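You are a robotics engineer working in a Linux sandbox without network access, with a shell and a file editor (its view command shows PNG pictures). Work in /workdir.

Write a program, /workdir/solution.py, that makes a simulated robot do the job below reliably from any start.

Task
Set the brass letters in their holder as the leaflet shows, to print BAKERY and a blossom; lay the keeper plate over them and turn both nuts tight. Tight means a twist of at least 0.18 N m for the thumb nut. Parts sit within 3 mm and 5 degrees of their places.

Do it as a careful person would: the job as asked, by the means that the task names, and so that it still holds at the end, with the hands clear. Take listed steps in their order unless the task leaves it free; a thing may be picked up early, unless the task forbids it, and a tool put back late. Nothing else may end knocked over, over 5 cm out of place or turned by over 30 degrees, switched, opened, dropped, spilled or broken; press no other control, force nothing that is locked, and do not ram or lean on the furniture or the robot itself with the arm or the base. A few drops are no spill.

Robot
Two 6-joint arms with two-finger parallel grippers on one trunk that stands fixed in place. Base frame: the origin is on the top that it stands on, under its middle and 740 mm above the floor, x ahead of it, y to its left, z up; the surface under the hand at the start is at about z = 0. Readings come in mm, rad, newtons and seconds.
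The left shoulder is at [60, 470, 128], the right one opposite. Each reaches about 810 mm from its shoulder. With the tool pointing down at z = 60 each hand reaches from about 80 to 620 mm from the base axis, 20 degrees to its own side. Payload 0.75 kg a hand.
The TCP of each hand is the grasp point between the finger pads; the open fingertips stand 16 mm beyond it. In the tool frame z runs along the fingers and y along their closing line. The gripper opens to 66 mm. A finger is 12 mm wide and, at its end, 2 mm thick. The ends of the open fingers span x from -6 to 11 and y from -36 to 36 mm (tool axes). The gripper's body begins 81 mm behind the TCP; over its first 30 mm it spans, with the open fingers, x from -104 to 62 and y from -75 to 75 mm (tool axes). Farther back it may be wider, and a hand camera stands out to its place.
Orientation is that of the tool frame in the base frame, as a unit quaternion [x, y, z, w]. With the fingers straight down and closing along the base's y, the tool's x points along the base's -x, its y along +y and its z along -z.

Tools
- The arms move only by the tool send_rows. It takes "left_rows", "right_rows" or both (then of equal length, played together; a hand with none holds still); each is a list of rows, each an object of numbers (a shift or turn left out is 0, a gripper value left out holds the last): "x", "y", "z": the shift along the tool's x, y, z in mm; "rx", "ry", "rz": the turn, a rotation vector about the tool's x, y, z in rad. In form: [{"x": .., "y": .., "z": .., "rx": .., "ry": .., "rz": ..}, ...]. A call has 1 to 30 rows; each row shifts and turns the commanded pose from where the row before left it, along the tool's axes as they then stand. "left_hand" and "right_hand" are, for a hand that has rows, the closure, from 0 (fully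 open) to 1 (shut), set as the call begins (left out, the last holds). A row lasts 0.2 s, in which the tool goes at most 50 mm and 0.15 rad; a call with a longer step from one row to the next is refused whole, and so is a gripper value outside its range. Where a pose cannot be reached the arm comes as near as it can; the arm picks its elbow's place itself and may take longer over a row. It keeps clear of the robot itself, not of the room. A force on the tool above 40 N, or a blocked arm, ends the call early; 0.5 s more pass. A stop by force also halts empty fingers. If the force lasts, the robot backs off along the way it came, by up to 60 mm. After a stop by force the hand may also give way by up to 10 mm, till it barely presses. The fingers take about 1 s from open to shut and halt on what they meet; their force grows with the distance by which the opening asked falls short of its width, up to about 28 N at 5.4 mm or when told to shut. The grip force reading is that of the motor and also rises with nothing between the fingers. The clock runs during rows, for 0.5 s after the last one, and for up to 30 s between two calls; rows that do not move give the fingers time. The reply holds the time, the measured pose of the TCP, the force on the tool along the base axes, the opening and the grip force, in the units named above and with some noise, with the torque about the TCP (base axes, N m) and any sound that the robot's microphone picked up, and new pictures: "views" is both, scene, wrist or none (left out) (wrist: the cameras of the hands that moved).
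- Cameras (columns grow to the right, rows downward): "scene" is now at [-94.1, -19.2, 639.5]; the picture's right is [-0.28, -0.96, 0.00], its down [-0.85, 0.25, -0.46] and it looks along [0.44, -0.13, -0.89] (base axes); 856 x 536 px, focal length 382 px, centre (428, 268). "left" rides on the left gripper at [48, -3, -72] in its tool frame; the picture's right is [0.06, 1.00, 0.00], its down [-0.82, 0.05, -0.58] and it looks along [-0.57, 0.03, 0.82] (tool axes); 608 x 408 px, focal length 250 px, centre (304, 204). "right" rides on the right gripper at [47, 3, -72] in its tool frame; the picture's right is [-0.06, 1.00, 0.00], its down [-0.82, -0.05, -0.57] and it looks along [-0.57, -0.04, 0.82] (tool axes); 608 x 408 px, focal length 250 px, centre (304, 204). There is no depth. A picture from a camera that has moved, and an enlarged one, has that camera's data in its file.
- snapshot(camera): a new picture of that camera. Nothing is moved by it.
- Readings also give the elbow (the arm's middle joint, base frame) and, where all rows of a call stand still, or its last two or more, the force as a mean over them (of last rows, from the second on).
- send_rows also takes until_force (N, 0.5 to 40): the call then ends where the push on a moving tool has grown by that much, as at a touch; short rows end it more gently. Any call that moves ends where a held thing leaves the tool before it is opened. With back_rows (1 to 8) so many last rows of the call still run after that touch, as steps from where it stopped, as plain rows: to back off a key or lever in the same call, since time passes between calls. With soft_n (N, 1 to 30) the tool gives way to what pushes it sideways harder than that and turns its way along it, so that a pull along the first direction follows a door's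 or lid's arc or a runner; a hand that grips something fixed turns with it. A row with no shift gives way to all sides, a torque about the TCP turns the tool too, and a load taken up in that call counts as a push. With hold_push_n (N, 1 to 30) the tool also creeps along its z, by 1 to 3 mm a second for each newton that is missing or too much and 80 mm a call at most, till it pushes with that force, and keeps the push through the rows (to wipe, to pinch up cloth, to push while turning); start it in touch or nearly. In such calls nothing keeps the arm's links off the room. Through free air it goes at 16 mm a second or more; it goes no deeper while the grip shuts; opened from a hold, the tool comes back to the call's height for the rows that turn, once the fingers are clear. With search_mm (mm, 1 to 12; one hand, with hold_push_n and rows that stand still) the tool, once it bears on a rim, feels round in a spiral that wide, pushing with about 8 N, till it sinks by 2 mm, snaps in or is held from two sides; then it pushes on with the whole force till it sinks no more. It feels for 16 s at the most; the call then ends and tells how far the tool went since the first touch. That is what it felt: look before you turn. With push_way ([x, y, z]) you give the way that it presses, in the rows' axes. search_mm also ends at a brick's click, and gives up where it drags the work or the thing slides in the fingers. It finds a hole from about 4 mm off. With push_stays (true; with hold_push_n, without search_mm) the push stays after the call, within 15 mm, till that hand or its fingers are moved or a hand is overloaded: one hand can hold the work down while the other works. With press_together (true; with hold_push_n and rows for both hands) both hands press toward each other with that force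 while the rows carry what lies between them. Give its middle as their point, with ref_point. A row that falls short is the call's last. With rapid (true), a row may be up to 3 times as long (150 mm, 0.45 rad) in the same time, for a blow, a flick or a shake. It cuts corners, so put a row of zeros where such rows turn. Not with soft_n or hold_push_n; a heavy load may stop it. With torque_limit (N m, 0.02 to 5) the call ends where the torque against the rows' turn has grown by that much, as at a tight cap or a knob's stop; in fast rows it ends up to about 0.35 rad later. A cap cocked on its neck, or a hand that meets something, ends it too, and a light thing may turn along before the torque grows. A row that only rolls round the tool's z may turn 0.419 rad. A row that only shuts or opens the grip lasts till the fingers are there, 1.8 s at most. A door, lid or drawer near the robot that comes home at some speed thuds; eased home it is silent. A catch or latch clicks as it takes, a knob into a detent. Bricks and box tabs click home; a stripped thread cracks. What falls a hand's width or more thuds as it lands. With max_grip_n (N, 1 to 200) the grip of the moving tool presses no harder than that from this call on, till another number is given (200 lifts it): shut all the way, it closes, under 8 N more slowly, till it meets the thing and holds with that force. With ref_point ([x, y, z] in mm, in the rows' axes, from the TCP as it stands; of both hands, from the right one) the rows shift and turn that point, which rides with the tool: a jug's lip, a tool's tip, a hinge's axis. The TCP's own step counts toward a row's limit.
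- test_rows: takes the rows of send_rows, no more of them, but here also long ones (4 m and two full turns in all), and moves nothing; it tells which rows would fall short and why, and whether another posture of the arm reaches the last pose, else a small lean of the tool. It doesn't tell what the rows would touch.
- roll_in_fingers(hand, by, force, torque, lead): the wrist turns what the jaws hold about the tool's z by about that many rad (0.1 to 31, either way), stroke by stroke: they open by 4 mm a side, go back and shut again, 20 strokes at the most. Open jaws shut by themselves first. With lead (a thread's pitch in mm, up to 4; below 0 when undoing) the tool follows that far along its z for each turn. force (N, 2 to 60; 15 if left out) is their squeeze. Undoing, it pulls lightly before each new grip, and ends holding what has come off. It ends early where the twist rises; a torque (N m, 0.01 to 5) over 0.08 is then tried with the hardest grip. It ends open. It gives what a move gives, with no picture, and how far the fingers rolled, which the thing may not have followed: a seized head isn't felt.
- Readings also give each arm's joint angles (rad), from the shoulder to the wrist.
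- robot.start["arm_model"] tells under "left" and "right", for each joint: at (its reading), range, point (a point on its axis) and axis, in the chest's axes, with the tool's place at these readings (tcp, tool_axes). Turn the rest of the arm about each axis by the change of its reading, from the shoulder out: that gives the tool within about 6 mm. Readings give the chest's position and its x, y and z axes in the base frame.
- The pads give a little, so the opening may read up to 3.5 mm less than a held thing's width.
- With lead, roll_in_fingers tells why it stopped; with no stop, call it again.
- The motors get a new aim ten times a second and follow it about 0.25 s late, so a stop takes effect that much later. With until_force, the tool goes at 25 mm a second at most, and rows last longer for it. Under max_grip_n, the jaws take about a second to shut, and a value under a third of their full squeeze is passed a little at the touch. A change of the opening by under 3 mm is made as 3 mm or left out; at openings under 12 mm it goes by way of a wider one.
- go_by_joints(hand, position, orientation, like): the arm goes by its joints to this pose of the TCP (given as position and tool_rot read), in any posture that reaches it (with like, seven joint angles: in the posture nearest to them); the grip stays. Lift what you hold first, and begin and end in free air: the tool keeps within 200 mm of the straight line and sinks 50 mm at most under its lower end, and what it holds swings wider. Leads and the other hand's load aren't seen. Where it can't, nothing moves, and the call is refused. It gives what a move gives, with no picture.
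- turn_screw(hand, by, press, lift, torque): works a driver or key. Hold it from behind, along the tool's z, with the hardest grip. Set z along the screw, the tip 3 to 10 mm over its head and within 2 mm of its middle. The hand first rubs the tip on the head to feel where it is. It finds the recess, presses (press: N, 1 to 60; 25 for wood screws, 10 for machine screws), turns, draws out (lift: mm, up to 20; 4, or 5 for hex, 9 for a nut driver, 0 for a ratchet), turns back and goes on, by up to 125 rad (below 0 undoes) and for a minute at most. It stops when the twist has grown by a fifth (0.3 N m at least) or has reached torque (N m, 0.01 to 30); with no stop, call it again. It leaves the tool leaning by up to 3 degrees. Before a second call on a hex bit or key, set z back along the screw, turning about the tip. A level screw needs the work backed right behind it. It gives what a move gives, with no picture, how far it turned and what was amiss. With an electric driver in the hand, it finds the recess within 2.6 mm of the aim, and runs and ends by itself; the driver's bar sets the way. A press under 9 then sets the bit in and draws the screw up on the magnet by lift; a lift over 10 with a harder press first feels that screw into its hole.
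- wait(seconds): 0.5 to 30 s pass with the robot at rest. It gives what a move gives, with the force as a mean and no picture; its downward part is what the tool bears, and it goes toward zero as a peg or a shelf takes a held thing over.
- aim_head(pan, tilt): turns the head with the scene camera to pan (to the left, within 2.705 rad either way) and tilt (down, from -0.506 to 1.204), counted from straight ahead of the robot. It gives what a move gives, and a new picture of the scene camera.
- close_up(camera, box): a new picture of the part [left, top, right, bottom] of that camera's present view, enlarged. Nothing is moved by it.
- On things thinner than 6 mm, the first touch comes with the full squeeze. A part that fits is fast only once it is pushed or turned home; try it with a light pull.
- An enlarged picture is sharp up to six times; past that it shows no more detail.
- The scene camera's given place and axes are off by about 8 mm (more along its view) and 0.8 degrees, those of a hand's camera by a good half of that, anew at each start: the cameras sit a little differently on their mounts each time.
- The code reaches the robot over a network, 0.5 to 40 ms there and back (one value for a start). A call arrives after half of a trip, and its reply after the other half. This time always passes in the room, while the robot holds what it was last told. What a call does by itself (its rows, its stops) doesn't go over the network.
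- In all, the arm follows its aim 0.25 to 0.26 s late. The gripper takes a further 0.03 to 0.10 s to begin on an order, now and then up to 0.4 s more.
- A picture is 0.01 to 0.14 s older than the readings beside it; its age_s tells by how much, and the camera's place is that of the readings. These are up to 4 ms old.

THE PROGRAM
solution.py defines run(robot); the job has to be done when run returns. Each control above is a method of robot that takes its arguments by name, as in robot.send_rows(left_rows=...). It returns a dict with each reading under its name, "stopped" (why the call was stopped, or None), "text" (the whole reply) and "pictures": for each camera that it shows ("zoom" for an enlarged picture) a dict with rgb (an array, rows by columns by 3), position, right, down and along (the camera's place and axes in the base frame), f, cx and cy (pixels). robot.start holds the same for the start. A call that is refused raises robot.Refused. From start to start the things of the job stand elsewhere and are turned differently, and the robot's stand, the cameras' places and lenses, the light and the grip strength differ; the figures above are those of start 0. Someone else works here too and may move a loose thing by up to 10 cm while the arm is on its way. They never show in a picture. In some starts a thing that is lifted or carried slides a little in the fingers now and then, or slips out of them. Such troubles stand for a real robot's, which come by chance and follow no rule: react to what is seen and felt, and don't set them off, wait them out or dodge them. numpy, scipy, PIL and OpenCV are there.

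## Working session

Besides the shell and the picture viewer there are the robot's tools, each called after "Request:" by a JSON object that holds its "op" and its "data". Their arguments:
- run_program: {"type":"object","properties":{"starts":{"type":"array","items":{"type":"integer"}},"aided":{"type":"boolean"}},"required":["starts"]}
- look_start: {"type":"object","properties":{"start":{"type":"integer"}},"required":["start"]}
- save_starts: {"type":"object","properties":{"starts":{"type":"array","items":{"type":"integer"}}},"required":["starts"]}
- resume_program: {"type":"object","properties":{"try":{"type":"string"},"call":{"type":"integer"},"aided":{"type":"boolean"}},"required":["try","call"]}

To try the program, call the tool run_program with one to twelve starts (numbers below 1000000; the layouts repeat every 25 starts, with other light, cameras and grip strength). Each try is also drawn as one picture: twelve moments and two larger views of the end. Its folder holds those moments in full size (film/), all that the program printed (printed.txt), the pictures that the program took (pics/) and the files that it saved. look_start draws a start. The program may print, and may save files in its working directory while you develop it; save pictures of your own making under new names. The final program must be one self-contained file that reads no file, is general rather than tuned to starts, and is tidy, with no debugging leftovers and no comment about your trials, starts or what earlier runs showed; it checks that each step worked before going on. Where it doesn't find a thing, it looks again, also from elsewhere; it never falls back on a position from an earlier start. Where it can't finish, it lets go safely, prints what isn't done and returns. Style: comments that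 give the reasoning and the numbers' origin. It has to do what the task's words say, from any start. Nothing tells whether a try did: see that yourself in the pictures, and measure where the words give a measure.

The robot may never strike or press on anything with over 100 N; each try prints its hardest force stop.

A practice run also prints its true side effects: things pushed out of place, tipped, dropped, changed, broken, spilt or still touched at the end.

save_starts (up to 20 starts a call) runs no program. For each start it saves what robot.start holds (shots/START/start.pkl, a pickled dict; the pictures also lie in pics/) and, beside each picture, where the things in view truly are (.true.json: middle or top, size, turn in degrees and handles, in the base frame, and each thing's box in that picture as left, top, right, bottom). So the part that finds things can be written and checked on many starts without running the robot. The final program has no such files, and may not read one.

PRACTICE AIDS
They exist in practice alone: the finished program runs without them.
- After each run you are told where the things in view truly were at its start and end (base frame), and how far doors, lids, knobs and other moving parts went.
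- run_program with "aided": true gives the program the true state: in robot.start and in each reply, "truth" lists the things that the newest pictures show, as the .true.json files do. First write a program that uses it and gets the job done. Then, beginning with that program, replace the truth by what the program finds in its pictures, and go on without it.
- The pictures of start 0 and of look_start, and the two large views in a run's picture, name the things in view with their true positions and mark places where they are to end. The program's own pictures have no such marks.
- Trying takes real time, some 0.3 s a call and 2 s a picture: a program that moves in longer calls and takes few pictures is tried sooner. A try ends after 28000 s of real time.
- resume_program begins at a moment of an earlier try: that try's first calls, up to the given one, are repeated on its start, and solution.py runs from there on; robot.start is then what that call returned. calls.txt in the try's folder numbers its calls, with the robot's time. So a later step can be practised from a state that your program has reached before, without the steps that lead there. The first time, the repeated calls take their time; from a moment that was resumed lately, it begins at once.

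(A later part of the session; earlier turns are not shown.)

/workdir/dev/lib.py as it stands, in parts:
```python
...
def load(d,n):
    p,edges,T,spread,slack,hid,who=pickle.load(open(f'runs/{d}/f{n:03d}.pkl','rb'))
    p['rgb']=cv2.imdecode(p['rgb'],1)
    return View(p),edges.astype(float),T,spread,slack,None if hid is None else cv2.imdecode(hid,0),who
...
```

```bash
cd /workdir && sed -n 36,102p src/p6_job.py; grep -n "def park" -A22 src/p6_job.py; grep -n "def prepare" -A14 src/p6_job.py; cat dev/debug.py; ./build.sh dev
```

```text
def room_for(arm, T, opening, boxes):
    """The room (mm) that arm and hand have to spare at the tool pose T; below 0 there is none."""
    reach = min(leeway(arm.side, T), leeway(arm.side, raised(T, CRUISE - T[2, 3])))
    if reach < 0:
        return reach - 100
    tips = [f[:4] + (f[4:8] - f[:4]) * s for f in fingers(opening) for s in (0, 0.3, 0.6, 1)]
    body, tips = carry(T, GRIPPER), carry(T, np.concatenate(tips))
    return min(reach, body[:, 2].min() - 4, room(np.r_[body, tips], boxes)) if tips[:, 2].min() > 0 else -100


def room_to_take(arm, part, T, hold, boxes):
    return room_for(arm, T @ hold, span(part, hold) + 2 * SPARE, boxes)


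class Job:
    def __init__(self, robot):
        self.link = Link(robot)
        self.left, self.right = Arm(self.link, "left"), Arm(self.link, "right")
        self.scene = Scene(self.link)
        self.tight = set()
        self.misses = collections.Counter()  # vain tries to take a thing: "all", and by the way of taking it
        self.variant = 0                # 1 or 2 after a failed step: then the hand looks from elsewhere

    # ----- getting about

    def travel(self, arm, goal):
        leaflet = shift(400) @ ACROSS if self.scene.leaflet is None else self.scene.leaflet
        arm.fly(arm.route(goal, leaflet))
        arm.leads = []

    def park(self, arm, inward=0):
        """Out to the side, where the hand hides nothing from the head camera."""
        y = SHOULDERS[arm.side][1]
        goal = shift(270, y - np.sign(y) * inward, 220) @ turn(z=np.pi) @ DOWN
        if apart(arm.tool, goal) > 20:
            self.travel(arm, goal)

    def prepare(self, arm):
        """Calibrate the hand's camera; if the fingers don't show well, over another background."""
        for inward in (0, 60, 120, 180):
            if not arm.calibrated:
                self.park(arm, inward)
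                arm.calibrate()
        self.park(arm)
        if not arm.calibrated:
            raise Trouble(f"the {arm.side} camera doesn't make out its fingers")

    # ----- taking and putting down

    def sight(self, arm, part, T, first):
        """The part's pose near T, as the hand's camera sees it."""
        if part is LUMP:
            return arm.expected(T) if first else T
        view = arm.look(carry(T, (0, 0, part.top)), 1.0 if part is KEEPER else 2.5)
        lean = tilt(T)                  # of a keeper that fell
        if first and (part.round or part.tipped):
            # There is no glyph to search for, and polished faces may show light or dark.
            guesses = [T @ shift(x, y) for x in range(-16, 17, 4) for y in range(-16, 17, 4)]
            T = best_fit(view, part.edges, guesses, part.spread, 2, arm.hidden(view))[0]
        elif first:
            T = search(view, part.mark, T, 18, 1.5, fan(9, 1.5))[0]
        T, quality = fit(view, part.edges, T, part.spread, 1.5, arm.hidden(view))
        if quality < 0.5 or abs(tilt(T) - lean) > 0.15:
            raise Trouble(f"the {part.name} is not where it was")
        return T if lean > 0.01 else arm.level(T)

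67:    def park(self, arm, inward=0):
68-        """Out to the side, where the hand hides nothing from the head camera."""
69-        y = SHOULDERS[arm.side][1]
70-        goal = shift(270, y - np.sign(y) * inward, 220) @ turn(z=np.pi) @ DOWN
71-        if apart(arm.tool, goal) > 20:
72-            self.travel(arm, goal)
73-
74-    def prepare(self, arm):
75-        """Calibrate the hand's camera; if the fingers don't show well, over another background."""
76-        for inward in (0, 60, 120, 180):
77-            if not arm.calibrated:
78-                self.park(arm, inward)
79-                arm.calibrate()
80-        self.park(arm)
81-        if not arm.calibrated:
82-            raise Trouble(f"the {arm.side} camera doesn't make out its fingers")
83-
84-    # ----- taking and putting down
85-
86-    def sight(self, arm, part, T, first):
87-        """The part's pose near T, as the hand's camera sees it."""
88-        if part is LUMP:
89-            return arm.expected(T) if first else T
74:    def prepare(self, arm):
75-        """Calibrate the hand's camera; if the fingers don't show well, over another background."""
76-        for inward in (0, 60, 120, 180):
77-            if not arm.calibrated:
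78-                self.park(arm, inward)
79-                arm.calibrate()
80-        self.park(arm)
81-        if not arm.calibrated:
82-            raise Trouble(f"the {arm.side} camera doesn't make out its fingers")
83-
84-    # ----- taking and putting down
85-
86-    def sight(self, arm, part, T, first):
87-        """The part's pose near T, as the hand's camera sees it."""
88-        if part is LUMP:


# ===== dev-only instrumentation =====
import sys, time, traceback, pickle
np.set_printoptions(precision=1, suppress=True, linewidth=220)
_LOG = open("log.txt", "w"); _J = {}; _RAW = True; _N = [0, 0]
def log(*a):
    j = _J.get("j"); print(f"[{_N[1]} t{j.link.readings['t']:.0f}]" if j else "", *a, file=_LOG); _LOG.flush()
def fmt(T): return f"{T[:3,3]} r{np.degrees(rotvec(T))}"
def ypr(T): return f"{T[:3,3]} h{np.degrees(heading(T)):.1f} tilt{np.degrees(np.cross(UP,T[:3,2]))[:2]}"
_fit = fit
def fit(view, edges, T, spread, slack, hidden=None, prior=None):
    R, q = _fit(view, edges, T, spread, slack, hidden, prior)
    who = sys._getframe(1).f_code.co_name
    if who not in ("<genexpr>", "calibrate", "identify", "inspect_holder", "find_keeper"):
        _N[0] += 1
        k = 2; im = cv2.resize(view.rgb[..., ::-1], None, fx=k, fy=k, interpolation=cv2.INTER_CUBIC)
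        c = crossings(view, edges, R, 2, hidden)
        if c is not None:
            for (u, v), ok in zip(c[1], (c[4] * (np.abs(c[3]) < 1.3)).max(1) > 0.25):
                cv2.circle(im, (int((u + .5) * k), int((v + .5) * k)), 1, (255, 0, 0) if ok else (0, 0, 255), -1)
        cv2.putText(im, f"{_N[0]} {who} q{q:.2f}", (5, 25), 0, 0.9, (255, 255, 255), 2)
        cv2.imwrite(f"f{_N[0]:03d}.jpg", im, [1, 80])
        pickle.dump((dict(rgb=cv2.imencode(".png", view.rgb)[1], position=view.T[:3, 3], right=view.T[:3, 0], down=view.T[:3, 1], along=view.T[:3, 2], f=view.f, cx=view.centre[0] + .5, cy=view.centre[1] + .5), edges.astype(np.float32), T, spread, slack, None if hidden is None else cv2.imencode(".png", hidden)[1], who), open(f"f{_N[0]:03d}.pkl", "wb")) if _RAW else None
        log(f"  fit{_N[0]} {who} q{q:.2f} d {fmt(inv(T) @ R)}")
    return R, q
_best_fit = best_fit
def best_fit(view, edges, guesses, *a, **k):
    if sys._getframe(1).f_code.co_name != "sight_holder": return _best_fit(view, edges, guesses, *a, **k)
    def sight_holder(T): return fit(view, edges, T, *a, **k)
    return sight_holder(max(guesses, key=lambda T: _fit(view, edges, T, *a, **k)[1]) if len(guesses) > 1 else guesses[0])
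_search = search
def search(view, mark, T, reach, scale, angles):
    R, s = _search(view, mark, T, reach, scale, angles)
    who = sys._getframe(1).f_code.co_name
    if who not in ("<listcomp>", "identify", "calibrate", "inspect_holder", "find_keeper"): log(f"  search {who} s{s:.2f} d {fmt(inv(T) @ R)}")
    return R, s
def _wrap(cls, name, after=None, before=None):
    f = getattr(cls, name)
    def g(self, *a, **k):
        if before: before(self, *a, **k)
        r = f(self, *a, **k)
        if after: after(self, r, *a, **k)
        return r
    setattr(cls, name, g)
def _count(s, r, name, **k):
    _N[1] += 1
    if name not in ("test_rows", "close_up", "aim_head", "send_rows", "snapshot", "wait") or r.get("stopped") or "sound" in r["text"] or "heard" in r["text"] or "out of reach" in r["text"] or k.keys() & {"search_mm", "hold_push_n"}:
        log("  reply", name, {a: b for a, b in k.items() if "rows" not in a}, "|", " ".join(l for l in r["text"].split("\n") if not l.startswith(("left_", "right_", "chest", "head", "t:")))[:500])
_wrap(Link, "call", _count)
def _F(s): return np.array(s.link.readings[s.side + "_ft_force"])
_wrap(Arm, "settle", lambda s, r, T: log(f" settle {s.side} {T[:3,3]} err {(s.tool-T)[:3,3]} r{np.degrees(rotvec(s.tool@inv(T)))} lead {s.lead[:3]} F{_F(s)}"))
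_wrap(Arm, "move", lambda s, r, p, *a: log(f" move {s.side} {p[-1][:3,3]} err {(s.tool-p[-1])[:3,3]} r{np.degrees(rotvec(s.tool@inv(p[-1])))} F{_F(s)}"))
_wrap(Arm, "set_opening", lambda s, r, w: log(f" opening {w:.1f} -> {s.opening} f{s.link.readings[s.side+'_finger_force']}"))
_wrap(Arm, "calibrate", lambda s, r: log(f"calibrate {s.side} {s.calibrated} {s.mount[:3,3]}"))
_wrap(Arm, "level", lambda s, r, T, *a: log(f"  level {ypr(r)} bias {np.degrees(rotvec(s.bias))}" + (f" load {fmt(inv(r)@s.tool@s.grip)}" if s.load else "")))
_wrap(Job, "check_grip", lambda s, r, arm, *a, **k: log(f"  grip {fmt(DOWN@arm.grip)} w{arm.opening}"))
_wrap(Job, "pick", before=lambda s, arm, part, T, hold: log(f"PICK {arm.side} {part.name} {ypr(T)} hold {fmt(hold@DOWN)}"))
_wrap(Job, "put_down", before=lambda s, arm, T, *a: log(f"PUT {arm.side} {'source' if T is None else ypr(T)}"))
_wrap(Arm, "roll", lambda s, r, a, st, t=None, about=0: log(f"NUT tw{t:.2f}{'+' if r else '-'}" if about else f"  roll {a:.2f} {r} {s.tool[:3,3]} M{np.array(s.link.readings[s.side+'_torque'])*100}"))
_wrap(Arm, "reaches", lambda s, r, g, l, p: None if r else log(f"  noreach {s.side} {ypr(g@DOWN)} {p} {s.link.readings['text'][-110:]}"))
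_wrap(Job, "observe", lambda s, r, arm, h, first=False, down=False: log(f"DOWN {(inv(r)@arm.tool@arm.grip)[:3,3] - slot(s.scene.seated, arm.load)[:3,3]}") if down and arm.load is not KEEPER and (inv(r)@arm.tool@arm.grip)[2,3] < 2 else log(f"DOWN {np.r_[(inv(r)@arm.tool@arm.grip)[:3,3], np.degrees(rotvec(inv(r)@arm.tool@arm.grip))]}") if arm.load is KEEPER and (inv(r)@arm.tool@arm.grip)[2,3] < 15.5 else None)

def _sv(s, r, *a):
    log(f"SURVEY holder {ypr(s.holder)} keeper {None if s.keeper is None else ypr(s.keeper)} cov {s.covered} nuts {[(inv(s.holder)@T)[:3,3] for T in s.nuts.values()]} leaflet {ypr(s.leaflet)}")
    log("   seated", " ".join(f"{p.name[:2]}:{T[0,3]-slot(s.seated[:i],p)[0,3]:.2f},{T[1,3]:.1f},{np.degrees(heading(T)):.1f}" for i, (p, T) in enumerate(s.seated)))
    log("   loose", " ".join(f"{t.part.name[:3] if t.part else '?'}:{t.T[0,3]:.0f},{t.T[1,3]:.0f},{np.degrees(heading(t.T)):.0f}" for t in s.loose))
_wrap(Scene, "survey", _sv)
_tinit = Trouble.__init__
def _ti(s, *a): log("TROUBLE", *a); _tinit(s, *a)
Trouble.__init__ = _ti
def run(robot):
    j = _J["j"] = Job(robot); t0 = time.process_time()
    try: j.run()
    except SystemExit: pass
    except Exception: traceback.print_exc(file=sys.stdout); traceback.print_exc(file=_LOG)
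    log("END cpu", time.process_time() - t0)
_wrap(Job, "catches", lambda s, r, arm, tip: log(f"NUT catch {r}"))
_wrap(Arm, "command", lambda s, r, aims, *a, **k: log(f"  pull {s.tool[:3,3]} F{_F(s)}") if sys._getframe(2).f_code.co_name == "stays" else None)
_wrap(Scene, "seek", lambda s, r, w: log(f"NUT seek {w.name} {r and ypr(r.T)}"))
_wrap(Scene, "find_fallen", lambda s, r, w: log(f"NUT seek fallen {w.name} " + (f"{r.part.name} tipped {r.part.tipped:.2f} {ypr(r.T)}" if r else "none")))
_wrap(Job, "sight_stud", lambda s, r, arm, h, x: log(f"NUT tip {r[:3,3]}"))
1646 lines
```

Request:
{"op": "run_program", "data": {"starts": [138], "aided": true}}

```text
start 138: the program ran to its end; ended at 42 s after 44 calls; force stops 1, the hardest at 54 N; side effects: none; picture: runs/063_start138/film.png
truly, at the start (base frame, mm): letter b block middle [150.0, 193.0, 12.0], turned -45.0 degrees; letter a block middle [241.0, -248.0, 12.0], turned -23.0 degrees; letter k block middle [163.0, 69.0, 12.0], turned 51.0 degrees; letter e block middle [128.0, 249.0, 12.0], turned 104.0 degrees; letter r block middle [7.0, -187.0, 12.0], turned -4.0 degrees; letter y block middle [263.0, 151.0, 12.0], turned -96.0 degrees; blossom block middle [153.0, -314.0, 12.0], turned -127.0 degrees; keeper plate middle [221.0, -82.0, 17.0], turned -92.0 degrees; thumb nut middle [34.0, 146.0, 5.0], turned 145.0 degrees; thumb nut middle [178.0, -386.0, 5.0], turned 12.0 degrees; leaflet middle [395.0, -142.0, 133.0], turned -87.0 degrees; keeper rest middle [221.0, -82.0, 7.0], turned -92.0 degrees; type holder middle [110.0, -110.0, 20.0], turned -90.0 degrees; letter p block middle [20.0, 80.0, 12.0], turned -86.0 degrees; gold foil reel middle [510.0, -440.0, 50.0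], turned 90.0 degrees; letter f block middle [30.0, -380.0, 12.0], turned -85.0 degrees
truly, at the end (base frame, mm): letter b block middle [150.0, 193.0, 12.0], turned -45.0 degrees; letter a block middle [241.0, -248.0, 12.0], turned -23.0 degrees; letter k block middle [163.0, 69.0, 12.0], turned 51.0 degrees; letter e block middle [128.0, 249.0, 12.0], turned 104.0 degrees; letter r block middle [7.0, -187.0, 12.0], turned -4.0 degrees; letter y block middle [263.0, 151.0, 12.0], turned -96.0 degrees; blossom block middle [153.0, -314.0, 12.0], turned -127.0 degrees; keeper plate middle [221.0, -82.0, 17.0], turned -92.0 degrees; thumb nut middle [34.0, 146.0, 5.0], turned 145.0 degrees; thumb nut middle [178.0, -386.0, 5.0], turned 12.0 degrees; gold foil reel middle [510.0, -440.0, 50.0], turned 90.0 degrees; silver foil reel middle [490.0, -520.0, 30.0], turned 90.0 degrees; letter f block middle [30.0, -380.0, 12.0], turned -85.0 degrees; leaflet middle [395.0, -142.0, 133.0], turned -87.0 degrees; brown slice lid middle [257.0, -809.0, 16.0], turned -170.0 degrees; brown slice box middle [132.0, -809.0, 22.0], turned -171.0 degrees
Trying again: the left arm stopped in row 25 (left hand): the force on the tool passed its limit at 54 N (the readings are from after the stop).
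Trying again: the left arm can't reach there.
Trying again: the left arm can't reach there.
Trying again: the left arm can't reach there.
Trying again: the left arm can't reach there.
Trying again: the left arm can't reach there.
Trying again: the left arm can't reach there.
Trying again: the left arm can't reach there.
Trying again: the left arm can't reach there.
Trying again: the left arm can't reach there.
Trying again: the left arm can't reach there.
Trying again: the left arm can't reach there.
Not done: set the B, set the A, set the K, set the E, set the R, set the Y, set the blossom, lay the keeper on, tighten the right nut, tighten the left nut
```

```bash
cd /workdir && head -14 runs/063_start138/log.txt | cut -c1-600; sed -n '/def reaches/,$p' src/p5_arm.py | head -70
```

```text
[3 t6]   reply send_rows {} | left joints allow a turn about the tool's z of: [0.0, 0.0] stops so far: 1, the hardest at 54 N stopped in row 25 (left hand): the force on the tool passed its limit at 54 N (the readings are from after the stop); the commanded pose is now the measured one
[3 t6] TROUBLE the left arm stopped in row 25 (left hand): the force on the tool passed its limit at 54 N (the readings are from after the stop)
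[4 t6]   reply send_rows {} | left hand out of reach, approached as far as the arm can: row 2 (row 2: joint 3, 5 at its end (1 is at the shoulder); short by 27.0 mm and 0.0 rad) left joints allow a turn about the tool's z of: [0.0, 0.0] stops so far: 1, the hardest at 54 N
[4 t6] TROUBLE the left arm can't reach there
[5 t7]   roll 0.00 False [482.1 203.4 271.3] M[ -3. -32.   8.]
[6 t8]   reply send_rows {} | left hand out of reach, approached as far as the arm can: row 1 (row 1: joint 3, 5 at its end (1 is at the shoulder); short by 10.0 mm and 0.017 rad) left joints allow a turn about the tool's z of: [0.0, 0.0] stops so far: 1, the hardest at 54 N
[6 t8] TROUBLE the left arm can't reach there
[7 t9]   reply send_rows {} | left hand out of reach, approached as far as the arm can: row 2 (row 2: joint 3, 5 at its end (1 is at the shoulder); short by 28.0 mm and 0.0 rad) left joints allow a turn about the tool's z of: [0.0, 0.0] stops so far: 1, the hardest at 54 N
[7 t9] TROUBLE the left arm can't reach there
[8 t10]   roll 0.00 False [482.1 203.4 271.3] M[ 6. -4.  5.]
[9 t10]   reply send_rows {} | left hand out of reach, approached as far as the arm can: row 1 (row 1: joint 3, 5 at its end (1 is at the shoulder); short by 10.0 mm and 0.017 rad) left joints allow a turn about the tool's z of: [0.0, 0.0] stops so far: 1, the hardest at 54 N
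[9 t10] TROUBLE the left arm can't reach there
[10 t11]   reply send_rows {} | left hand out of reach, approached as far as the arm can: row 2 (row 2: joint 3, 5 at its end (1 is at the shoulder); short by 28.0 mm and 0.0 rad) left joints allow a turn about the tool's z of: [0.0, 0.0] stops so far: 1, the hardest at 54 N
[10 t11] TROUBLE the left arm can't reach there
    def reaches(self, goal, leaflet, play):
        """Ask the robot, which guards its own body, about the way there and play mm round the goal."""
        path = self.route(goal, leaflet)
        path = path[1:-3:len(path) // 20 + 1] + path[-3:]
        path += [shift(x * play, y * play, -play / 2) @ goal @ turn(z=(x + y) * play / 140)
                 for x, y in ((1, 0), (0, 1), (-1, 0), (0, -1))]
        rows = self.rows([self.aim_for(T) for T in path], 4000, np.pi)
        return "fall short" not in self.link.call("test_rows", **{self.side + "_rows": rows})["text"]
```

Request:
{"op": "save_starts", "data": {"starts": [138]}}

```text
shots/138: start.pkl, pics/000_scene.true.json, pics/000_right.true.json, pics/000_left.true.json
```

```bash
cd /workdir && sed -n '/def route/,/def reaches/p' src/p5_arm.py; python3 - <<'EOF'
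import pickle,glob,numpy as np,re
rows=[]
for f in sorted(glob.glob('shots/*/start.pkl'), key=lambda s:int(s.split('/')[1])):
    s=pickle.load(open(f,'rb')); n=int(f.split('/')[1])
    if n>=25 and n not in (38,138): continue
    print(n, s['left_position'], np.round(s['left_joint angles'],2).tolist(), s['right_position'], np.round(s['right_joint angles'],2).tolist())
s=pickle.load(open('shots/138/start.pkl','rb'))
print([j['range'] for j in s['arm_model']['left']['joints']] if 'joints' in s['arm_model']['left'] else s['arm_model']['left'])
EOF
```

```text
    def route(self, goal, leaflet):
        """The way to the goal: up, out into the open, round the mast, in and down."""
        def clear(T):
            p = T[:3, 3].copy()
            p[2] = max(p[2], CRUISE)
            # The gripper sweeps 106 mm as it turns; the leaflet's face is 55 mm back at its height.
            x, y, _ = carry(inv(leaflet), p)
            p -= leaflet[:3, 1] * np.clip(min(y + 80, 340 - abs(x)), 0, None)
            for _ in range(10):
                for centre, radius in ((SHOULDERS[self.side][:2], 210), (np.zeros(2), 165)):
                    p[:2] = centre + (p[:2] - centre) * max(1, radius / norm(p[:2] - centre))
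                wrist = p - HAND * T[:3, 2] - SHOULDERS[self.side]
                p[:2] -= wrist[:2] * max(0, 1 - np.sqrt((STRETCH - 10) ** 2 - wrist[2] ** 2) / norm(wrist[:2]))
            return pose(p, T[:3, :3])

        def facing(T):
            return turn(z=np.arctan2(*(T[:2, 3] - SHOULDERS[self.side][:2])[::-1]))

        start = self.tool
        a, b = clear(start), clear(goal)
        # The wrist can't roll through its stop, where the tool's x faces away from the shoulder.
        rolls = [np.pi - wrist + wrap(heading(T @ DOWN) - heading(facing(T)) + wrist - np.pi)
                 for T, wrist in ((a, self.wrist), (b, backward(self.side, goal)[5]))]
        leans = [turn(z=-heading(T @ DOWN)) @ pose(R=T[:3, :3]) for T in (a, b)]
        middle = []
        for s in np.linspace(0, 1, 2 + int(max(apart(a, b) / 40, abs(rolls[1] - rolls[0]) / 0.14))):
            at = shift(*(a + (b - a) * s)[:3, 3])
            middle.append(clear(at @ facing(at) @ turn(z=rolls[0] + (rolls[1] - rolls[0]) * s) @ blend(*leans, s)))
        return [raised(start, a[2, 3] - start[2, 3]), *middle, raised(goal, b[2, 3] - goal[2, 3]), goal]

    def reaches(self, goal, leaflet, play):
0 [349.0, 46.7, 213.8] [0.97, 0.65, 0.0, 0.64, 0.0, 1.87, 0.96] [312.1, -165.2, 237.6] [0.88, 0.14, 0.0, 1.36, 0.0, 1.66, 0.88]
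1 [346.9, 60.9, 213.8] [0.96, 0.57, 0.0, 0.78, 0.0, 1.81, 0.95] [340.2, -243.3, 251.7] [0.68, 0.02, 0.0, 1.47, 0.0, 1.67, 0.68]
2 [356.7, 218.1, 215.9] [0.7, 0.11, 0.0, 1.47, 0.0, 1.58, 0.7] [342.3, -80.8, 214.3] [0.94, 0.47, 0.0, 0.95, 0.0, 1.74, 0.93]
3 [326.5, 134.0, 215.2] [0.9, 0.26, 0.0, 1.28, 0.0, 1.63, 0.89] [311.3, -168.3, 265.6] [0.88, 0.14, 0.0, 1.27, 0.0, 1.75, 0.87]
4 [351.4, 29.8, 212.8] [0.99, 0.81, 0.0, 0.35, 0.0, 2.01, 0.98] [390.5, -437.5, 299.7] [0.1, -0.05, 0.0, 1.39, -0.0, 1.82, 0.1]
5 [394.5, 470.2, 202.0] [0.0, -0.06, 0.0, 1.74, -0.0, 1.49, 0.0] [377.7, -453.7, 309.7] [0.05, -0.09, 0.0, 1.4, -0.0, 1.85, 0.05]
6 [301.3, 185.1, 274.0] [0.87, 0.08, 0.0, 1.32, 0.0, 1.76, 0.86] [320.8, -145.8, 215.4] [0.89, 0.21, 0.0, 1.34, 0.0, 1.61, 0.89]
7 [347.1, 62.4, 213.9] [0.96, 0.56, 0.0, 0.8, 0.0, 1.8, 0.95] [304.9, -179.5, 251.1] [0.87, 0.09, 0.0, 1.39, 0.0, 1.69, 0.87]
8 [286.9, 19.1, 213.6] [1.1, 0.6, 0.0, 0.74, 0.0, 1.83, 1.1] [343.4, -238.1, 258.2] [0.69, 0.04, 0.0, 1.42, 0.0, 1.7, 0.68]
9 [282.6, 62.3, 269.3] [1.07, 0.45, 0.0, 0.78, 0.0, 1.92, 1.06] [355.4, -218.7, 215.9] [0.7, 0.11, 0.0, 1.48, 0.0, 1.58, 0.7]
10 [343.0, 81.6, 213.9] [0.94, 0.47, 0.0, 0.95, 0.0, 1.74, 0.94] [343.1, -239.0, 261.3] [0.68, 0.04, 0.0, 1.41, 0.0, 1.71, 0.68]
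11 [305.1, 180.3, 293.0] [0.87, 0.11, 0.0, 1.22, 0.0, 1.83, 0.87] [340.3, -92.3, 214.3] [0.93, 0.42, 0.0, 1.03, 0.0, 1.72, 0.92]
12 [333.9, 114.1, 240.0] [0.92, 0.35, 0.0, 1.06, 0.0, 1.76, 0.91] [324.7, -138.6, 237.8] [0.9, 0.24, 0.0, 1.22, 0.0, 1.7, 0.89]
13 [287.1, 3.9, 213.3] [1.12, 0.7, 0.0, 0.56, 0.0, 1.91, 1.11] [318.1, -271.9, 276.9] [0.65, -0.09, 0.0, 1.51, 0.0, 1.74, 0.65]
14 [348.9, 49.5, 234.3] [0.97, 0.69, 0.0, 0.49, 0.0, 1.98, 0.96] [334.6, -251.3, 275.1] [0.67, -0.0, 0.0, 1.42, 0.0, 1.75, 0.67]
15 [349.2, 43.4, 213.7] [0.98, 0.67, 0.0, 0.61, 0.0, 1.89, 0.96] [397.5, -314.7, 260.0] [0.43, 0.06, 0.0, 1.39, 0.0, 1.71, 0.43]
16 [342.3, 81.9, 214.4] [0.94, 0.46, 0.0, 0.96, 0.0, 1.74, 0.93] [354.9, -220.1, 215.7] [0.7, 0.11, 0.0, 1.48, 0.0, 1.58, 0.7]
17 [361.9, 208.5, 215.7] [0.71, 0.15, 0.0, 1.42, 0.0, 1.59, 0.71] [331.3, -121.8, 214.8] [0.91, 0.3, 0.0, 1.21, 0.0, 1.65, 0.9]
18 [287.4, 9.4, 213.5] [1.11, 0.66, 0.0, 0.62, 0.0, 1.88, 1.1] [327.4, -326.0, 254.8] [0.5, -0.17, 0.0, 1.67, -0.0, 1.66, 0.49]
19 [285.8, 40.6, 265.0] [1.09, 0.58, 0.0, 0.59, 0.0, 2.0, 1.08] [287.5, -206.8, 293.8] [0.86, -0.0, 0.0, 1.35, 0.0, 1.81, 0.85]
20 [349.0, 46.9, 213.6] [0.97, 0.65, 0.0, 0.64, 0.0, 1.87, 0.96] [425.9, -355.3, 238.4] [0.3, 0.09, 0.0, 1.42, 0.0, 1.65, 0.3]
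21 [328.9, 128.9, 243.3] [0.9, 0.29, 0.0, 1.14, 0.0, 1.74, 0.9] [316.5, -157.9, 216.0] [0.88, 0.16, 0.0, 1.4, 0.0, 1.59, 0.88]
22 [331.7, 121.2, 214.9] [0.91, 0.31, 0.0, 1.2, 0.0, 1.66, 0.9] [326.8, -133.7, 256.4] [0.9, 0.28, 0.0, 1.11, 0.0, 1.78, 0.89]
23 [287.0, 208.0, 282.4] [0.86, -0.01, 0.0, 1.4, 0.0, 1.77, 0.85] [281.2, -59.9, 263.0] [1.08, 0.45, 0.0, 0.81, 0.0, 1.9, 1.07]
24 [341.5, 85.3, 214.1] [0.94, 0.45, 0.0, 0.98, 0.0, 1.74, 0.93] [294.4, -195.7, 264.6] [0.86, 0.02, 0.0, 1.42, 0.0, 1.71, 0.86]
38 [346.9, 59.6, 214.0] [0.96, 0.57, 0.0, 0.78, 0.0, 1.82, 0.95] [280.9, -215.8, 297.6] [0.85, -0.04, 0.0, 1.38, 0.0, 1.82, 0.85]
138 [352.1, 25.7, 207.9] [0.99, 0.9, 0.0, 0.19, 0.0, 2.08, 0.98] [276.4, -222.0, 308.2] [0.85, -0.05, 0.0, 1.36, 0.0, 1.85, 0.85]
{'at': [0.98943, 0.8964, 0.0, 0.19391, 0.00087, 2.08008, 0.98175], 'range': [[-3.05433, 3.05433], [-1.81514, 1.22173], [0.0, 0.0], [0.03491, 3.10669], [-3.05433, 3.05433], [-1.8326, 2.19911], [-3.05433, 3.05433]], 'point': [[60.0, 470.0, -48.0], [60.0, 470.0, 0.0], [60.0, 470.0, 0.0], [209.1, 243.1, 140.9], [306.5, 94.9, 233.3], [355.2, 20.8, 279.6], [353.4, 23.2, 174.9]], 'axis': [[0.0, 0.0, -1.0], [0.8357, 0.5491, 0.0], [0.0, 0.0, 0.0], [0.8357, 0.5491, 0.0], [-0.4869, 0.7411, -0.4623], [0.836, 0.5488, -0.0008], [0.0164, -0.0235, 0.9996]], 'slides': [False, False, False, False, False, False, False], 'tcp': [352.0, 25.5, 79.9], 'tool_axes': [[-0.9999, 0.0072, 0.0158], [0.0076, 0.9997, 0.0234], [-0.0156, 0.0235, -0.9996]]}
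```

Request:
{"op": "run_program", "data": {"starts": [137]}}

```text
start 137: the program ran to its end; ended at 1613 s after 990 calls; force stops 0; side effects: none; picture: runs/065_start137/film.png
truly, at the start (base frame, mm): letter b block middle [223.0, 257.0, 12.0], turned -64.0 degrees; letter a block middle [54.0, -280.0, 12.0], turned 107.0 degrees; letter k block middle [221.0, 135.0, 12.0], turned -65.0 degrees; letter e block middle [135.0, 196.0, 12.0], turned -153.0 degrees; letter r block middle [363.0, -153.0, 12.0], turned 17.0 degrees; letter y block middle [73.0, 355.0, 12.0], turned 146.0 degrees; blossom block middle [299.0, -373.0, 12.0], turned -130.0 degrees; keeper plate middle [265.0, -108.0, 17.0], turned -97.0 degrees; thumb nut middle [136.0, 132.0, 5.0], turned 72.0 degrees; thumb nut middle [202.0, -356.0, 5.0], turned -128.0 degrees; leaflet middle [509.0, -64.0, 133.0], turned -85.0 degrees; keeper rest middle [265.0, -108.0, 7.0], turned -97.0 degrees; type holder middle [160.0, -110.0, 20.0], turned -90.0 degrees; letter p block middle [70.0, 80.0, 12.0], turned -86.0 degrees; gold foil reel middle [560.0, -440.0, 50.0], turned 90.0 degrees; letter f block middle [80.0, -380.0, 12.0], turned -85.0 degrees
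truly, at the end (base frame, mm): letter b block middle [159.0, -171.0, 26.0], turned -90.0 degrees; letter a block middle [159.0, -152.0, 26.0], turned -90.0 degrees; letter k block middle [159.0, -131.0, 26.0], turned -90.0 degrees; letter e block middle [159.0, -112.0, 26.0], turned -90.0 degrees; letter r block middle [159.0, -93.0, 26.0], turned -90.0 degrees; letter y block middle [159.0, -73.0, 26.0], turned -90.0 degrees; blossom block middle [159.0, -54.0, 26.0], turned -90.0 degrees; keeper plate middle [159.0, -110.0, 24.0], turned -90.0 degrees; thumb nut middle [159.0, -8.0, 32.0], turned -61.0 degrees; thumb nut middle [159.0, -213.0, 32.0], turned -148.0 degrees; cake slice blank right side middle [218.0, 642.0, 1.0], turned to -0.0 degrees (shut 90.0, open 0.0); letter f block middle [80.0, -380.0, 12.0], turned -85.0 degrees; cake slice blank right ear middle [109.0, 610.0, 1.0], turned to -0.0 degrees (shut 107.0, open 0.0); cake slice blank middle [208.0, 700.0, 1.0], turned -90.0 degrees; silver foil reel middle [540.0, -520.0, 30.0], turned 90.0 degrees; gold foil reel middle [560.0, -440.0, 50.0], turned 90.0 degrees
truly, parts that move: cake slice blank right side turns from 90 (shut) to 0 (open) degrees: -0 at the start, -0 to -0 on the way, -0 at the end; cake slice blank right ear turns from 107 (shut) to 0 (open) degrees: -0 at the start, -0 to -0 on the way, -0 at the end
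Trying again: the left arm stopped in row 3 (left hand): the held thing left the tool.
Trying again: the left arm stopped in row 1 (left hand): the held thing left the tool.
Trying again: the right arm stopped in row 4 (right hand): the held thing left the tool.
Trying again: the left arm can't reach there.
Trying again: the left arm can't reach there.
Trying again: the left arm stopped in row 4 (left hand): the held thing left the tool.
Trying again: the right arm stopped in row 9 (right hand): the held thing left the tool.
Done.
```

```bash
cd /workdir && sed -n 128,275p src/p6_job.py
```

```text
    def pick(self, arm, part, T, hold):
        T = self.reach(arm, part, T, hold)
        arm.set_opening(0)
        # A block that is taken askew either stays so or turns square to the pads.
        skew = 0 if part.round else (heading(hold @ DOWN) + np.pi / 4) % (np.pi / 2) - np.pi / 4
        miss, skew = min((abs(span(part, turn(z=-a) @ hold) - 1.2 - arm.opening), a) for a in (0, skew))
        if miss > part.play:
            raise Trouble(f"the fingers missed the {part.name}")
        T = T @ turn(z=skew)
        arm.load, arm.grip, arm.source = part, inv(arm.tool) @ T, arm.tool
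        arm.grip[1, 3] = inv(hold)[1, 3]  # the fingers centre it
        arm.rise(55)
        self.check_grip(arm)

    def check_grip(self, arm, view=None, down=False):
        """Measure anew how the load sits in the fingers: it may have slid."""
        part = arm.load
        if arm.opening < EMPTY:
            arm.load = None
            raise Trouble(f"the {part.name} slipped out of the fingers")
        if part is LUMP:
            return
        if part is KEEPER:
            view = arm.look(carry(arm.tool, (-40, 0, TIP)), 2.0)  # only its far end tells its place lengthwise
        view = view or arm.look(carry(arm.tool, (4, 0, 10)), 2.5)
        # Of a block in the holder only the top shows, and it can only have been pushed up.
        edges, spread = (part.mark, [0.05, 0.3, 4, 1e-4, 1e-4, 0.01]) if down else (part.edges, part.spread)
        before, hidden = arm.held, arm.hidden(view, False)
        T, quality = fit(view, edges, before, spread, 1.5, hidden)
        if quality < 0.6 and not down:
            slid = [before @ shift(x, 0, z) @ turn(y=a) for x in (-4, 0, 4) for z in (0, -4) for a in fan(8, 8)]
            T, quality = best_fit(view, edges, slid, spread, 1.5, hidden)
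        if quality < 0.45:
            raise Trouble(f"the {part.name} sits badly in the fingers")
        arm.grip = inv(arm.tool) @ T

    def let_go(self, arm):
        arm.set_opening(arm.opening + 2 * SPARE)
        arm.load = None
        arm.rise(45)

    def put_down(self, arm, T):
        """Set the load down at T; with None, where it was taken from."""
        goal = arm.source if T is None else arm.expected(T) @ inv(arm.grip)
        self.travel(arm, raised(goal, 40))
        arm.settle(raised(goal, 14))
        # The table's height is known only to some millimetres: go down till the hand stays behind.
        for depth in range(-8, 15, 3):
            arm.move([raised(goal, -depth)], 8)
            if arm.tool[2, 3] > goal[2, 3] - depth + 3:
                break
        self.let_go(arm)

    def spot_for(self, uses, boxes):
        """A clear place on the table that suits all these uses: (arm, part, its attitude there, hold)."""
        def spare(S):
            least = 25
            for arm, part, attitude, hold in uses:
                if least > 0:
                    least = min(least, room_to_take(arm, part, S @ attitude, hold, boxes))
            return least

        spots = [shift(x, y) for x in range(60, 380, 15) for y in range(-375, 120, 15)]
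        spots = [S @ turn(z=k * np.pi / 2) for S in spots if room(carry(S, oval(20, 20, 5)), boxes) > 3
                 for k in range(-1, 3)]
        spots.sort(key=lambda S: apart(S, shift(200, -100)) / 100 - spare(S))
        return next((S for S in spots[:12] if spare(S) > 2 and all(
            arm.reaches(S @ attitude @ hold, self.scene.leaflet, 6) for arm, _, attitude, hold in uses)), None)

    def free_spot(self, arm, part, hold, boxes):
        """A pose in which this hand can put the part down and the right hand can take it well."""
        if part is KEEPER:
            spots = [self.scene.rest @ turn(z=a) for a in (0, np.pi)]
            return next((S for S in spots if arm.reaches(S @ hold, self.scene.leaflet, 6)), None)
        attitude = righting(part, hold)
        then = grasp(part, lean=LEAN if part.tipped and attitude is None else 0)
        attitude = shift() if attitude is None else attitude
        spot = self.spot_for([(arm, part, attitude, hold), (self.right, part, shift(), then)], boxes)
        return None if spot is None else spot @ attitude

    def ways(self, thing, boxes):
        """The ways of taking a thing that leave room, the plainest first."""
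        part, found = thing.part, []
        # Leaning, the hand gets in beside a shoulder or the mast.
        leans = np.arange(-3, 4) * LEAN / 3
        for arm, spin, lean, at in itertools.product((self.right, self.left), part.spins, leans, part.handles):
            own = spin % part.period    # the rest of the spin leaves the part as it is
            T, hold = thing.T @ turn(z=np.radians(spin - own)), nudge(at) @ grasp(part, own, lean)
            spare = room_to_take(arm, part, T, hold, boxes)
            if spare < -1.5:
                continue
            # Only the upright right hand, square to the thing, can go on to set it.
            direct = arm is self.right and part is not LUMP and not any((lean, own, *at[:2], at[3], part.tipped))
            key = (arm.side, spin, lean, at, *np.round(thing.blob[:2, 3] / 20))
            # Costs count as millimetres of room; what costs 40 is a last resort.
            costs = (15 * (not direct), 12 * abs(lean), abs((own + 45) % 90 - 45) / 2, 10 * self.misses[key],
                     norm(np.multiply(at[:4], (0.1, 0.3, 1, 40))), abs(wrap(heading(T @ hold @ DOWN) + np.pi / 2)) / 2,
                     40 * (righting(part, hold) is None), 40 * (spare < 0), -min(spare, 6))
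            found.append((sum(costs), key, arm, T, hold, direct))
        return [way[1:] for way in sorted(found, key=lambda way: way[0])]

    def fetch(self, thing):
        """Get the thing into the right hand; False if it first had to be put within its reach."""
        self.misses["all"] += 1
        if self.misses["all"] % 3 == 0 and thing.part is not KEEPER:
            # Missed twice: it doesn't lie as it seems to.
            thing = Thing(LUMP, self.scene.ground(thing.blob), thing.blob)
        self.scene.loose = [other for other in self.scene.loose if apart(other.blob, thing.blob) > 12]
        part, boxes = thing.part, self.scene.obstacles(keeper=thing.part is not KEEPER)
        for play, (key, arm, T, hold, direct) in itertools.product((7, 2), self.ways(thing, boxes)[:50]):
            if not arm.reaches(T @ hold, self.scene.leaflet, play):
                continue
            spot = None if direct else self.free_spot(arm, part, hold, boxes)
            if direct or spot is not None:
                self.misses[key] += 1
                self.pick(arm, part, T, hold)
                self.misses.clear()
                if not direct:
                    self.put_down(arm, spot)
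                return direct
        raise Trouble(f"no hand can get at the {part.name}")

    # ----- blocks and keeper

    def sight_holder(self, arm, view, holder, first):
        """The holder's pose from its own edges and the glyphs that are set."""
        seated, hidden = self.scene.seated, arm.hidden(view)
        glyphs = [placed(T, part.mark) for part, T in seated]
        if first and seated:
            holder = search(view, np.concatenate(glyphs), holder, 18, 1.5, fan(6, 1))[0]
        elif first:
            holder = search(view, HOLDER.mark[HOLDER.mark[:, 0, 0] > 40], holder, 18, 0.8, fan(6, 1))[0]
            holder = fit(view, HOLDER.mark, holder, TILTED, 2.5, hidden)[0]
        edges = placed(self.scene.cover, KEEPER.edges) if self.scene.covered else HOLDER.edges
        edges = edges[view.shows(carry(holder, edges[:, 0]))]
        behind = view.cover([carry(holder @ T, solid) for part, T in seated for solid in part.solids])
        edges = edges[behind[tuple(view.project(carry(holder, edges[:, 0]))[:, ::-1].astype(int).T)] == 0]
        # The arm's tilt error hardly changes over a short way, and one picture tells it only to a degree.
        spread, slack = (TILTED, 2) if first else ([3, 3, 3, 0.003, 0.003, 0.02], 1.2)
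        # Only the pocket's end and a stud tell an empty holder's place lengthwise; the load may have hidden them.
        guesses = [holder @ shift(x) for x in ((0,) if seated or first else (0, -3, 3, -6, 6))]
        holder, quality = best_fit(view, np.concatenate([edges, *glyphs]), guesses, spread, slack, hidden)
        if quality < 0.4:
            raise Trouble("the hand's camera doesn't make out the holder")
        return arm.level(holder, heading(self.scene.holder))

    def observe(self, arm, holder, first=False, down=False):
        """Load and holder from one picture, so that the arm's errors drop out."""
```

```bash
cd /workdir && awk '/PICK left Y/{p=1} p{print} /PICK right Y/{if(p)exit}' runs/065_start137/log.txt | grep -v "fit[0-9]\|search\|seated\|SURVEY\|level\|loose" | cut -c1-330 | head -50; grep -n aim_head runs/062_start137/calls.txt | tr '\n' ';'
```

```text
[303 t454] PICK left Y [ 73.3 355.9  -0. ] h146.3 tilt[ 0. -0.] hold [-13.6   3.6  22. ] r[ -5.6 -42.7 -14.3]
[304 t462]  move left [ 82.5 345.4  64.7] err [-1.7 -1.6 -2.9] r[-0.6 -0.5 -0.4] F[-0.9 -1.3  1.1]
[305 t464]  opening 39.6 -> 39.2 f0.0
[306 t466]  settle left [ 82.5 345.4  59.7] err [-0.4 -2.8 -3.4] r[-0.6 -0.6 -0.1] lead [-1.6  3.9 -0.2] F[ 1.4 -1.4  1.4]
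[308 t467]   reply send_rows {} | left hand out of reach, approached as far as the arm can: row 3 (row 3: the arm would meet the robot's body; short by 8.0 mm and 0.017 rad) left joints allow a turn about the tool's z of: [1.047, 0.0]
[308 t467] TROUBLE the left arm can't reach there
[309 t468]   reply send_rows {} | left hand out of reach, approached as far as the arm can: row 1 (row 1: the arm would meet the robot's body; short by 16.0 mm and 0.017 rad) left joints allow a turn about the tool's z of: [1.047, 0.0]
[309 t468] TROUBLE the left arm can't reach there
[310 t468]   roll 0.00 False [ 75.2 340.7  58.6] M[-12.  -3.  -6.]
[311 t470]  move left [ 85.7 251.5  90. ] err [-2.5 10.3 -2.5] r[2.4 0.7 0.6] F[ 1.2 -0.1 -3.2]
[312 t475]  move left [270. 470. 220.] err [-4.8  4.3 -4.7] r[0.8 1.7 0.4] F[-0.5 -1.4 -2.4]
[319 t476]   noreach left [ 82.8 349.6  24.4] h146.4 tilt[15.2 22.9] 7 aches the last pose from here; it does with the tool turned by [0.227, 0.087, -0.087] rad about the base axes)
[320 t476]   noreach left [ 66.9 346.4  24.4] h56.4 tilt[ 22.9 -15.2] 7 m would meet the robot's body; short by 16.0 mm and 0.0 rad; no clear posture reaches the last pose from here)
[321 t476]   noreach left [ 85.  348.2  22. ] h146.4 tilt[21.6 32.5] 7 reaches the last pose from here; it does with the tool turned by [0.14, 0.227, 0.017] rad about the base axes)
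[322 t476]   noreach left [ 65.5 344.2  22. ] h56.4 tilt[ 32.5 -21.6] 7 eaches the last pose from here; it does with the tool turned by [0.087, 0.157, 0.192] rad about the base axes)
[323 t476]   noreach left [ 64.7 348.4  24.4] h41.4 tilt[ 18.2 -20.6] 7 m would meet the robot's body; short by 20.0 mm and 0.0 rad; no clear posture reaches the last pose from here)
[324 t476]   noreach left [ 80.8 347.4  24.4] h131.4 tilt[20.6 18.2] 7 eaches the last pose from here; it does with the tool turned by [0.192, 0.175, 0.017] rad about the base axes)
[325 t476]   noreach left [ 69.6 345.1  24.4] h71.4 tilt[26.  -8.8] 7 m would meet the robot's body; short by 12.0 mm and 0.0 rad; another posture of the arm reaches the last pose)
[326 t476]   noreach left [ 86.6 351.5  22. ] h161.4 tilt[12.5 37. ] 7 aches the last pose from here; it does with the tool turned by [0.367, 0.297, -0.227] rad about the base axes)
[327 t476]   noreach left [ 62.7 346.7  22. ] h41.4 tilt[ 25.8 -29.3] 7 m would meet the robot's body; short by 18.0 mm and 0.0 rad; no clear posture reaches the last pose from here)
[328 t476]   noreach left [ 68.8 342.6  22. ] h71.4 tilt[ 37.  -12.5] 7 rm would meet the robot's body; short by 9.0 mm and 0.0 rad; another posture of the arm reaches the last pose)
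[329 t476]   noreach left [ 80.6 353.5  27.9] h-18.6 tilt[12.5 37. ] 7 m would meet the robot's body; short by 16.0 mm and 0.0 rad; no clear posture reaches the last pose from here)
[330 t476]   noreach left [ 78.4 345.7  24.4] h116.4 tilt[24.6 12.2] 7 m would meet the robot's body; short by 65.0 mm and 0.0 rad; another posture of the arm reaches the last pose)
[331 t476]   noreach left [ 72.5 344.5  24.4] h86.4 tilt[27.4 -1.7] 7 rm would meet the robot's body; short by 6.0 mm and 0.0 rad; another posture of the arm reaches the last pose)
[332 t476]   noreach left [ 72.8 347.8  25.9] h86.4 tilt[14.1 -0.9] 7 rm would meet the robot's body; short by 7.0 mm and 0.0 rad; another posture of the arm reaches the last pose)
[333 t476]   noreach left [ 79.5 343.4  22. ] h116.4 tilt[35.  17.3] 7 m would meet the robot's body; short by 64.0 mm and 0.0 rad; another posture of the arm reaches the last pose)
[334 t476]   noreach left [ 72.4 341.9  22. ] h86.4 tilt[39.  -2.5] 7 rm would meet the robot's body; short by 4.0 mm and 0.0 rad; another posture of the arm reaches the last pose)
[335 t476]   noreach left [ 60.7 349.7  22. ] h26.4 tilt[ 17.3 -35. ] 7 m would meet the robot's body; short by 19.0 mm and 0.0 rad; no clear posture reaches the last pose from here)
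[336 t476]   noreach left [ 82.6 345.4  22. ] h131.4 tilt[29.3 25.8] 7 rm would meet the robot's body; short by 4.0 mm and 0.0 rad; another posture of the arm reaches the last pose)
[337 t476]   noreach left [ 75.5 344.7  24.4] h101.4 tilt[26.9  5.4] 7 rm would meet the robot's body; short by 4.0 mm and 0.0 rad; another posture of the arm reaches the last pose)
[338 t476]   noreach left [ 74.9 348.   25.9] h101.4 tilt[13.9  2.8] 7 rm would meet the robot's body; short by 4.0 mm and 0.0 rad; another posture of the arm reaches the last pose)
[340 t476]   noreach left [  80.1 -185.1   22. ] h-45.0 tilt[-27.6 -27.6] 6 would meet the robot's body; short by 71.0 mm and 0.262 rad; no clear posture reaches the last pose from here)
[342 t476] PICK left Y [ 73.3 355.9  -0. ] h146.4 tilt[ 0. -0.] hold [-9.9  9.9 22. ] r[-16.9 -40.7 -42.8]
[343 t486]  move left [ 76.  342.2  84.7] err [-1.1  3.5 -0.3] r[1.5 0.3 0.6] F[ 0.  -4.1 -0.9]
[344 t488]  opening 42.9 -> 43.3 f0.1
[345 t490]  settle left [ 76.  342.2  79.7] err [-1.2  2.5  2.4] r[0.6 0.5 0.7] lead [-0.3  1.3 -2.6] F[ 0.8 -0.2  2. ]
[347 t492]  settle left [ 68.6 344.1  42.7] err [ 1.1 -0.4  1.1] r[-0.   0.  -0.1] lead [-1.4  1.7 -3.6] F[ 0.  -0.5  2.8]
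[349 t493]  move left [ 69.8 343.2  25.5] err [-0.5  0.5 -0.7] r[ 0.5 -0.4 -0.4] F[-0.3  1.3  2.1]
[350 t495]  opening 0.0 -> 27.8 f25.9
[351 t497]   reply send_rows {} | left joints allow a turn about the tool's z of: [3.142, -2.967] stopped in row 4 (left hand): the held thing left the tool; the commanded pose is now the measured one
[351 t497] TROUBLE the left arm stopped in row 4 (left hand): the held thing left the tool
[352 t499]  opening 14.0 -> 14.1 f0.1
[353 t500]  move left [ 72.8 325.1 118.3] err [-1.3  4.6 -6. ] r[ 1.5  0.3 -0.6] F[-0.1 -0.1 -3.7]
[354 t505]  move left [270. 470. 220.] err [-1.6  0.  -5.4] r[ 0.3  0.9 -0.8] F[3.5 0.1 1. ]
[363 t506] NUT seek fallen Y Y tipped 1.33 [ 52.6 351.9  -0. ] h74.8 tilt[ 0. -0.]
[364 t506]   noreach left [ 50.9 340.2  19.4] h75.0 tilt[13.7 -3.7] 7 m would meet the robot's body; short by 21.0 mm and 0.0 rad; another posture of the arm reaches the last pose)
[367 t506] PICK left fallen part [ 53. 348.   0.] h105.0 tilt[0. 0.] hold [-8.1  0.  19.4] r[ -0.  -14.3  -0. ]
[368 t523]  move left [ 55.1 340.2  71.5] err [-1.8 -0.8 -1.3] r[ 0.4 -0.  -0.5] F[-0.7 -0.9  1.4]
[369 t525]  opening 50.0 -> 50.0 f0.1
[370 t527]  settle left [ 55.1 340.2  66.5] err [ 0.2  0.  -1.3] r[ 0.2  0.3 -0.7] lead [-1.6  1.7 -2.3] F[ 1.5 -1.1  1.8]
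9:9 28.4 s aim_head;51:51 88.7 s aim_head;78:78 135.6 s aim_head;105:105 178.8 s aim_head;137:137 224.7 s aim_head;166:166 272.0 s aim_head;192:192 308.3 s aim_head;221:221 352.6 s aim_head;251:251 401.3 s aim_head;276:276 423.3 s aim_head;310:310 448.3 s aim_head;327:327 476.2 s aim_head;362:362 483.3 s aim_head;395:395 488.5 s aim_head;479:479 495.5 s aim_head;512:512 501.0 s aim_head;545:545 506.6 s aim_head;630:630 514.9 s aim_head;
```

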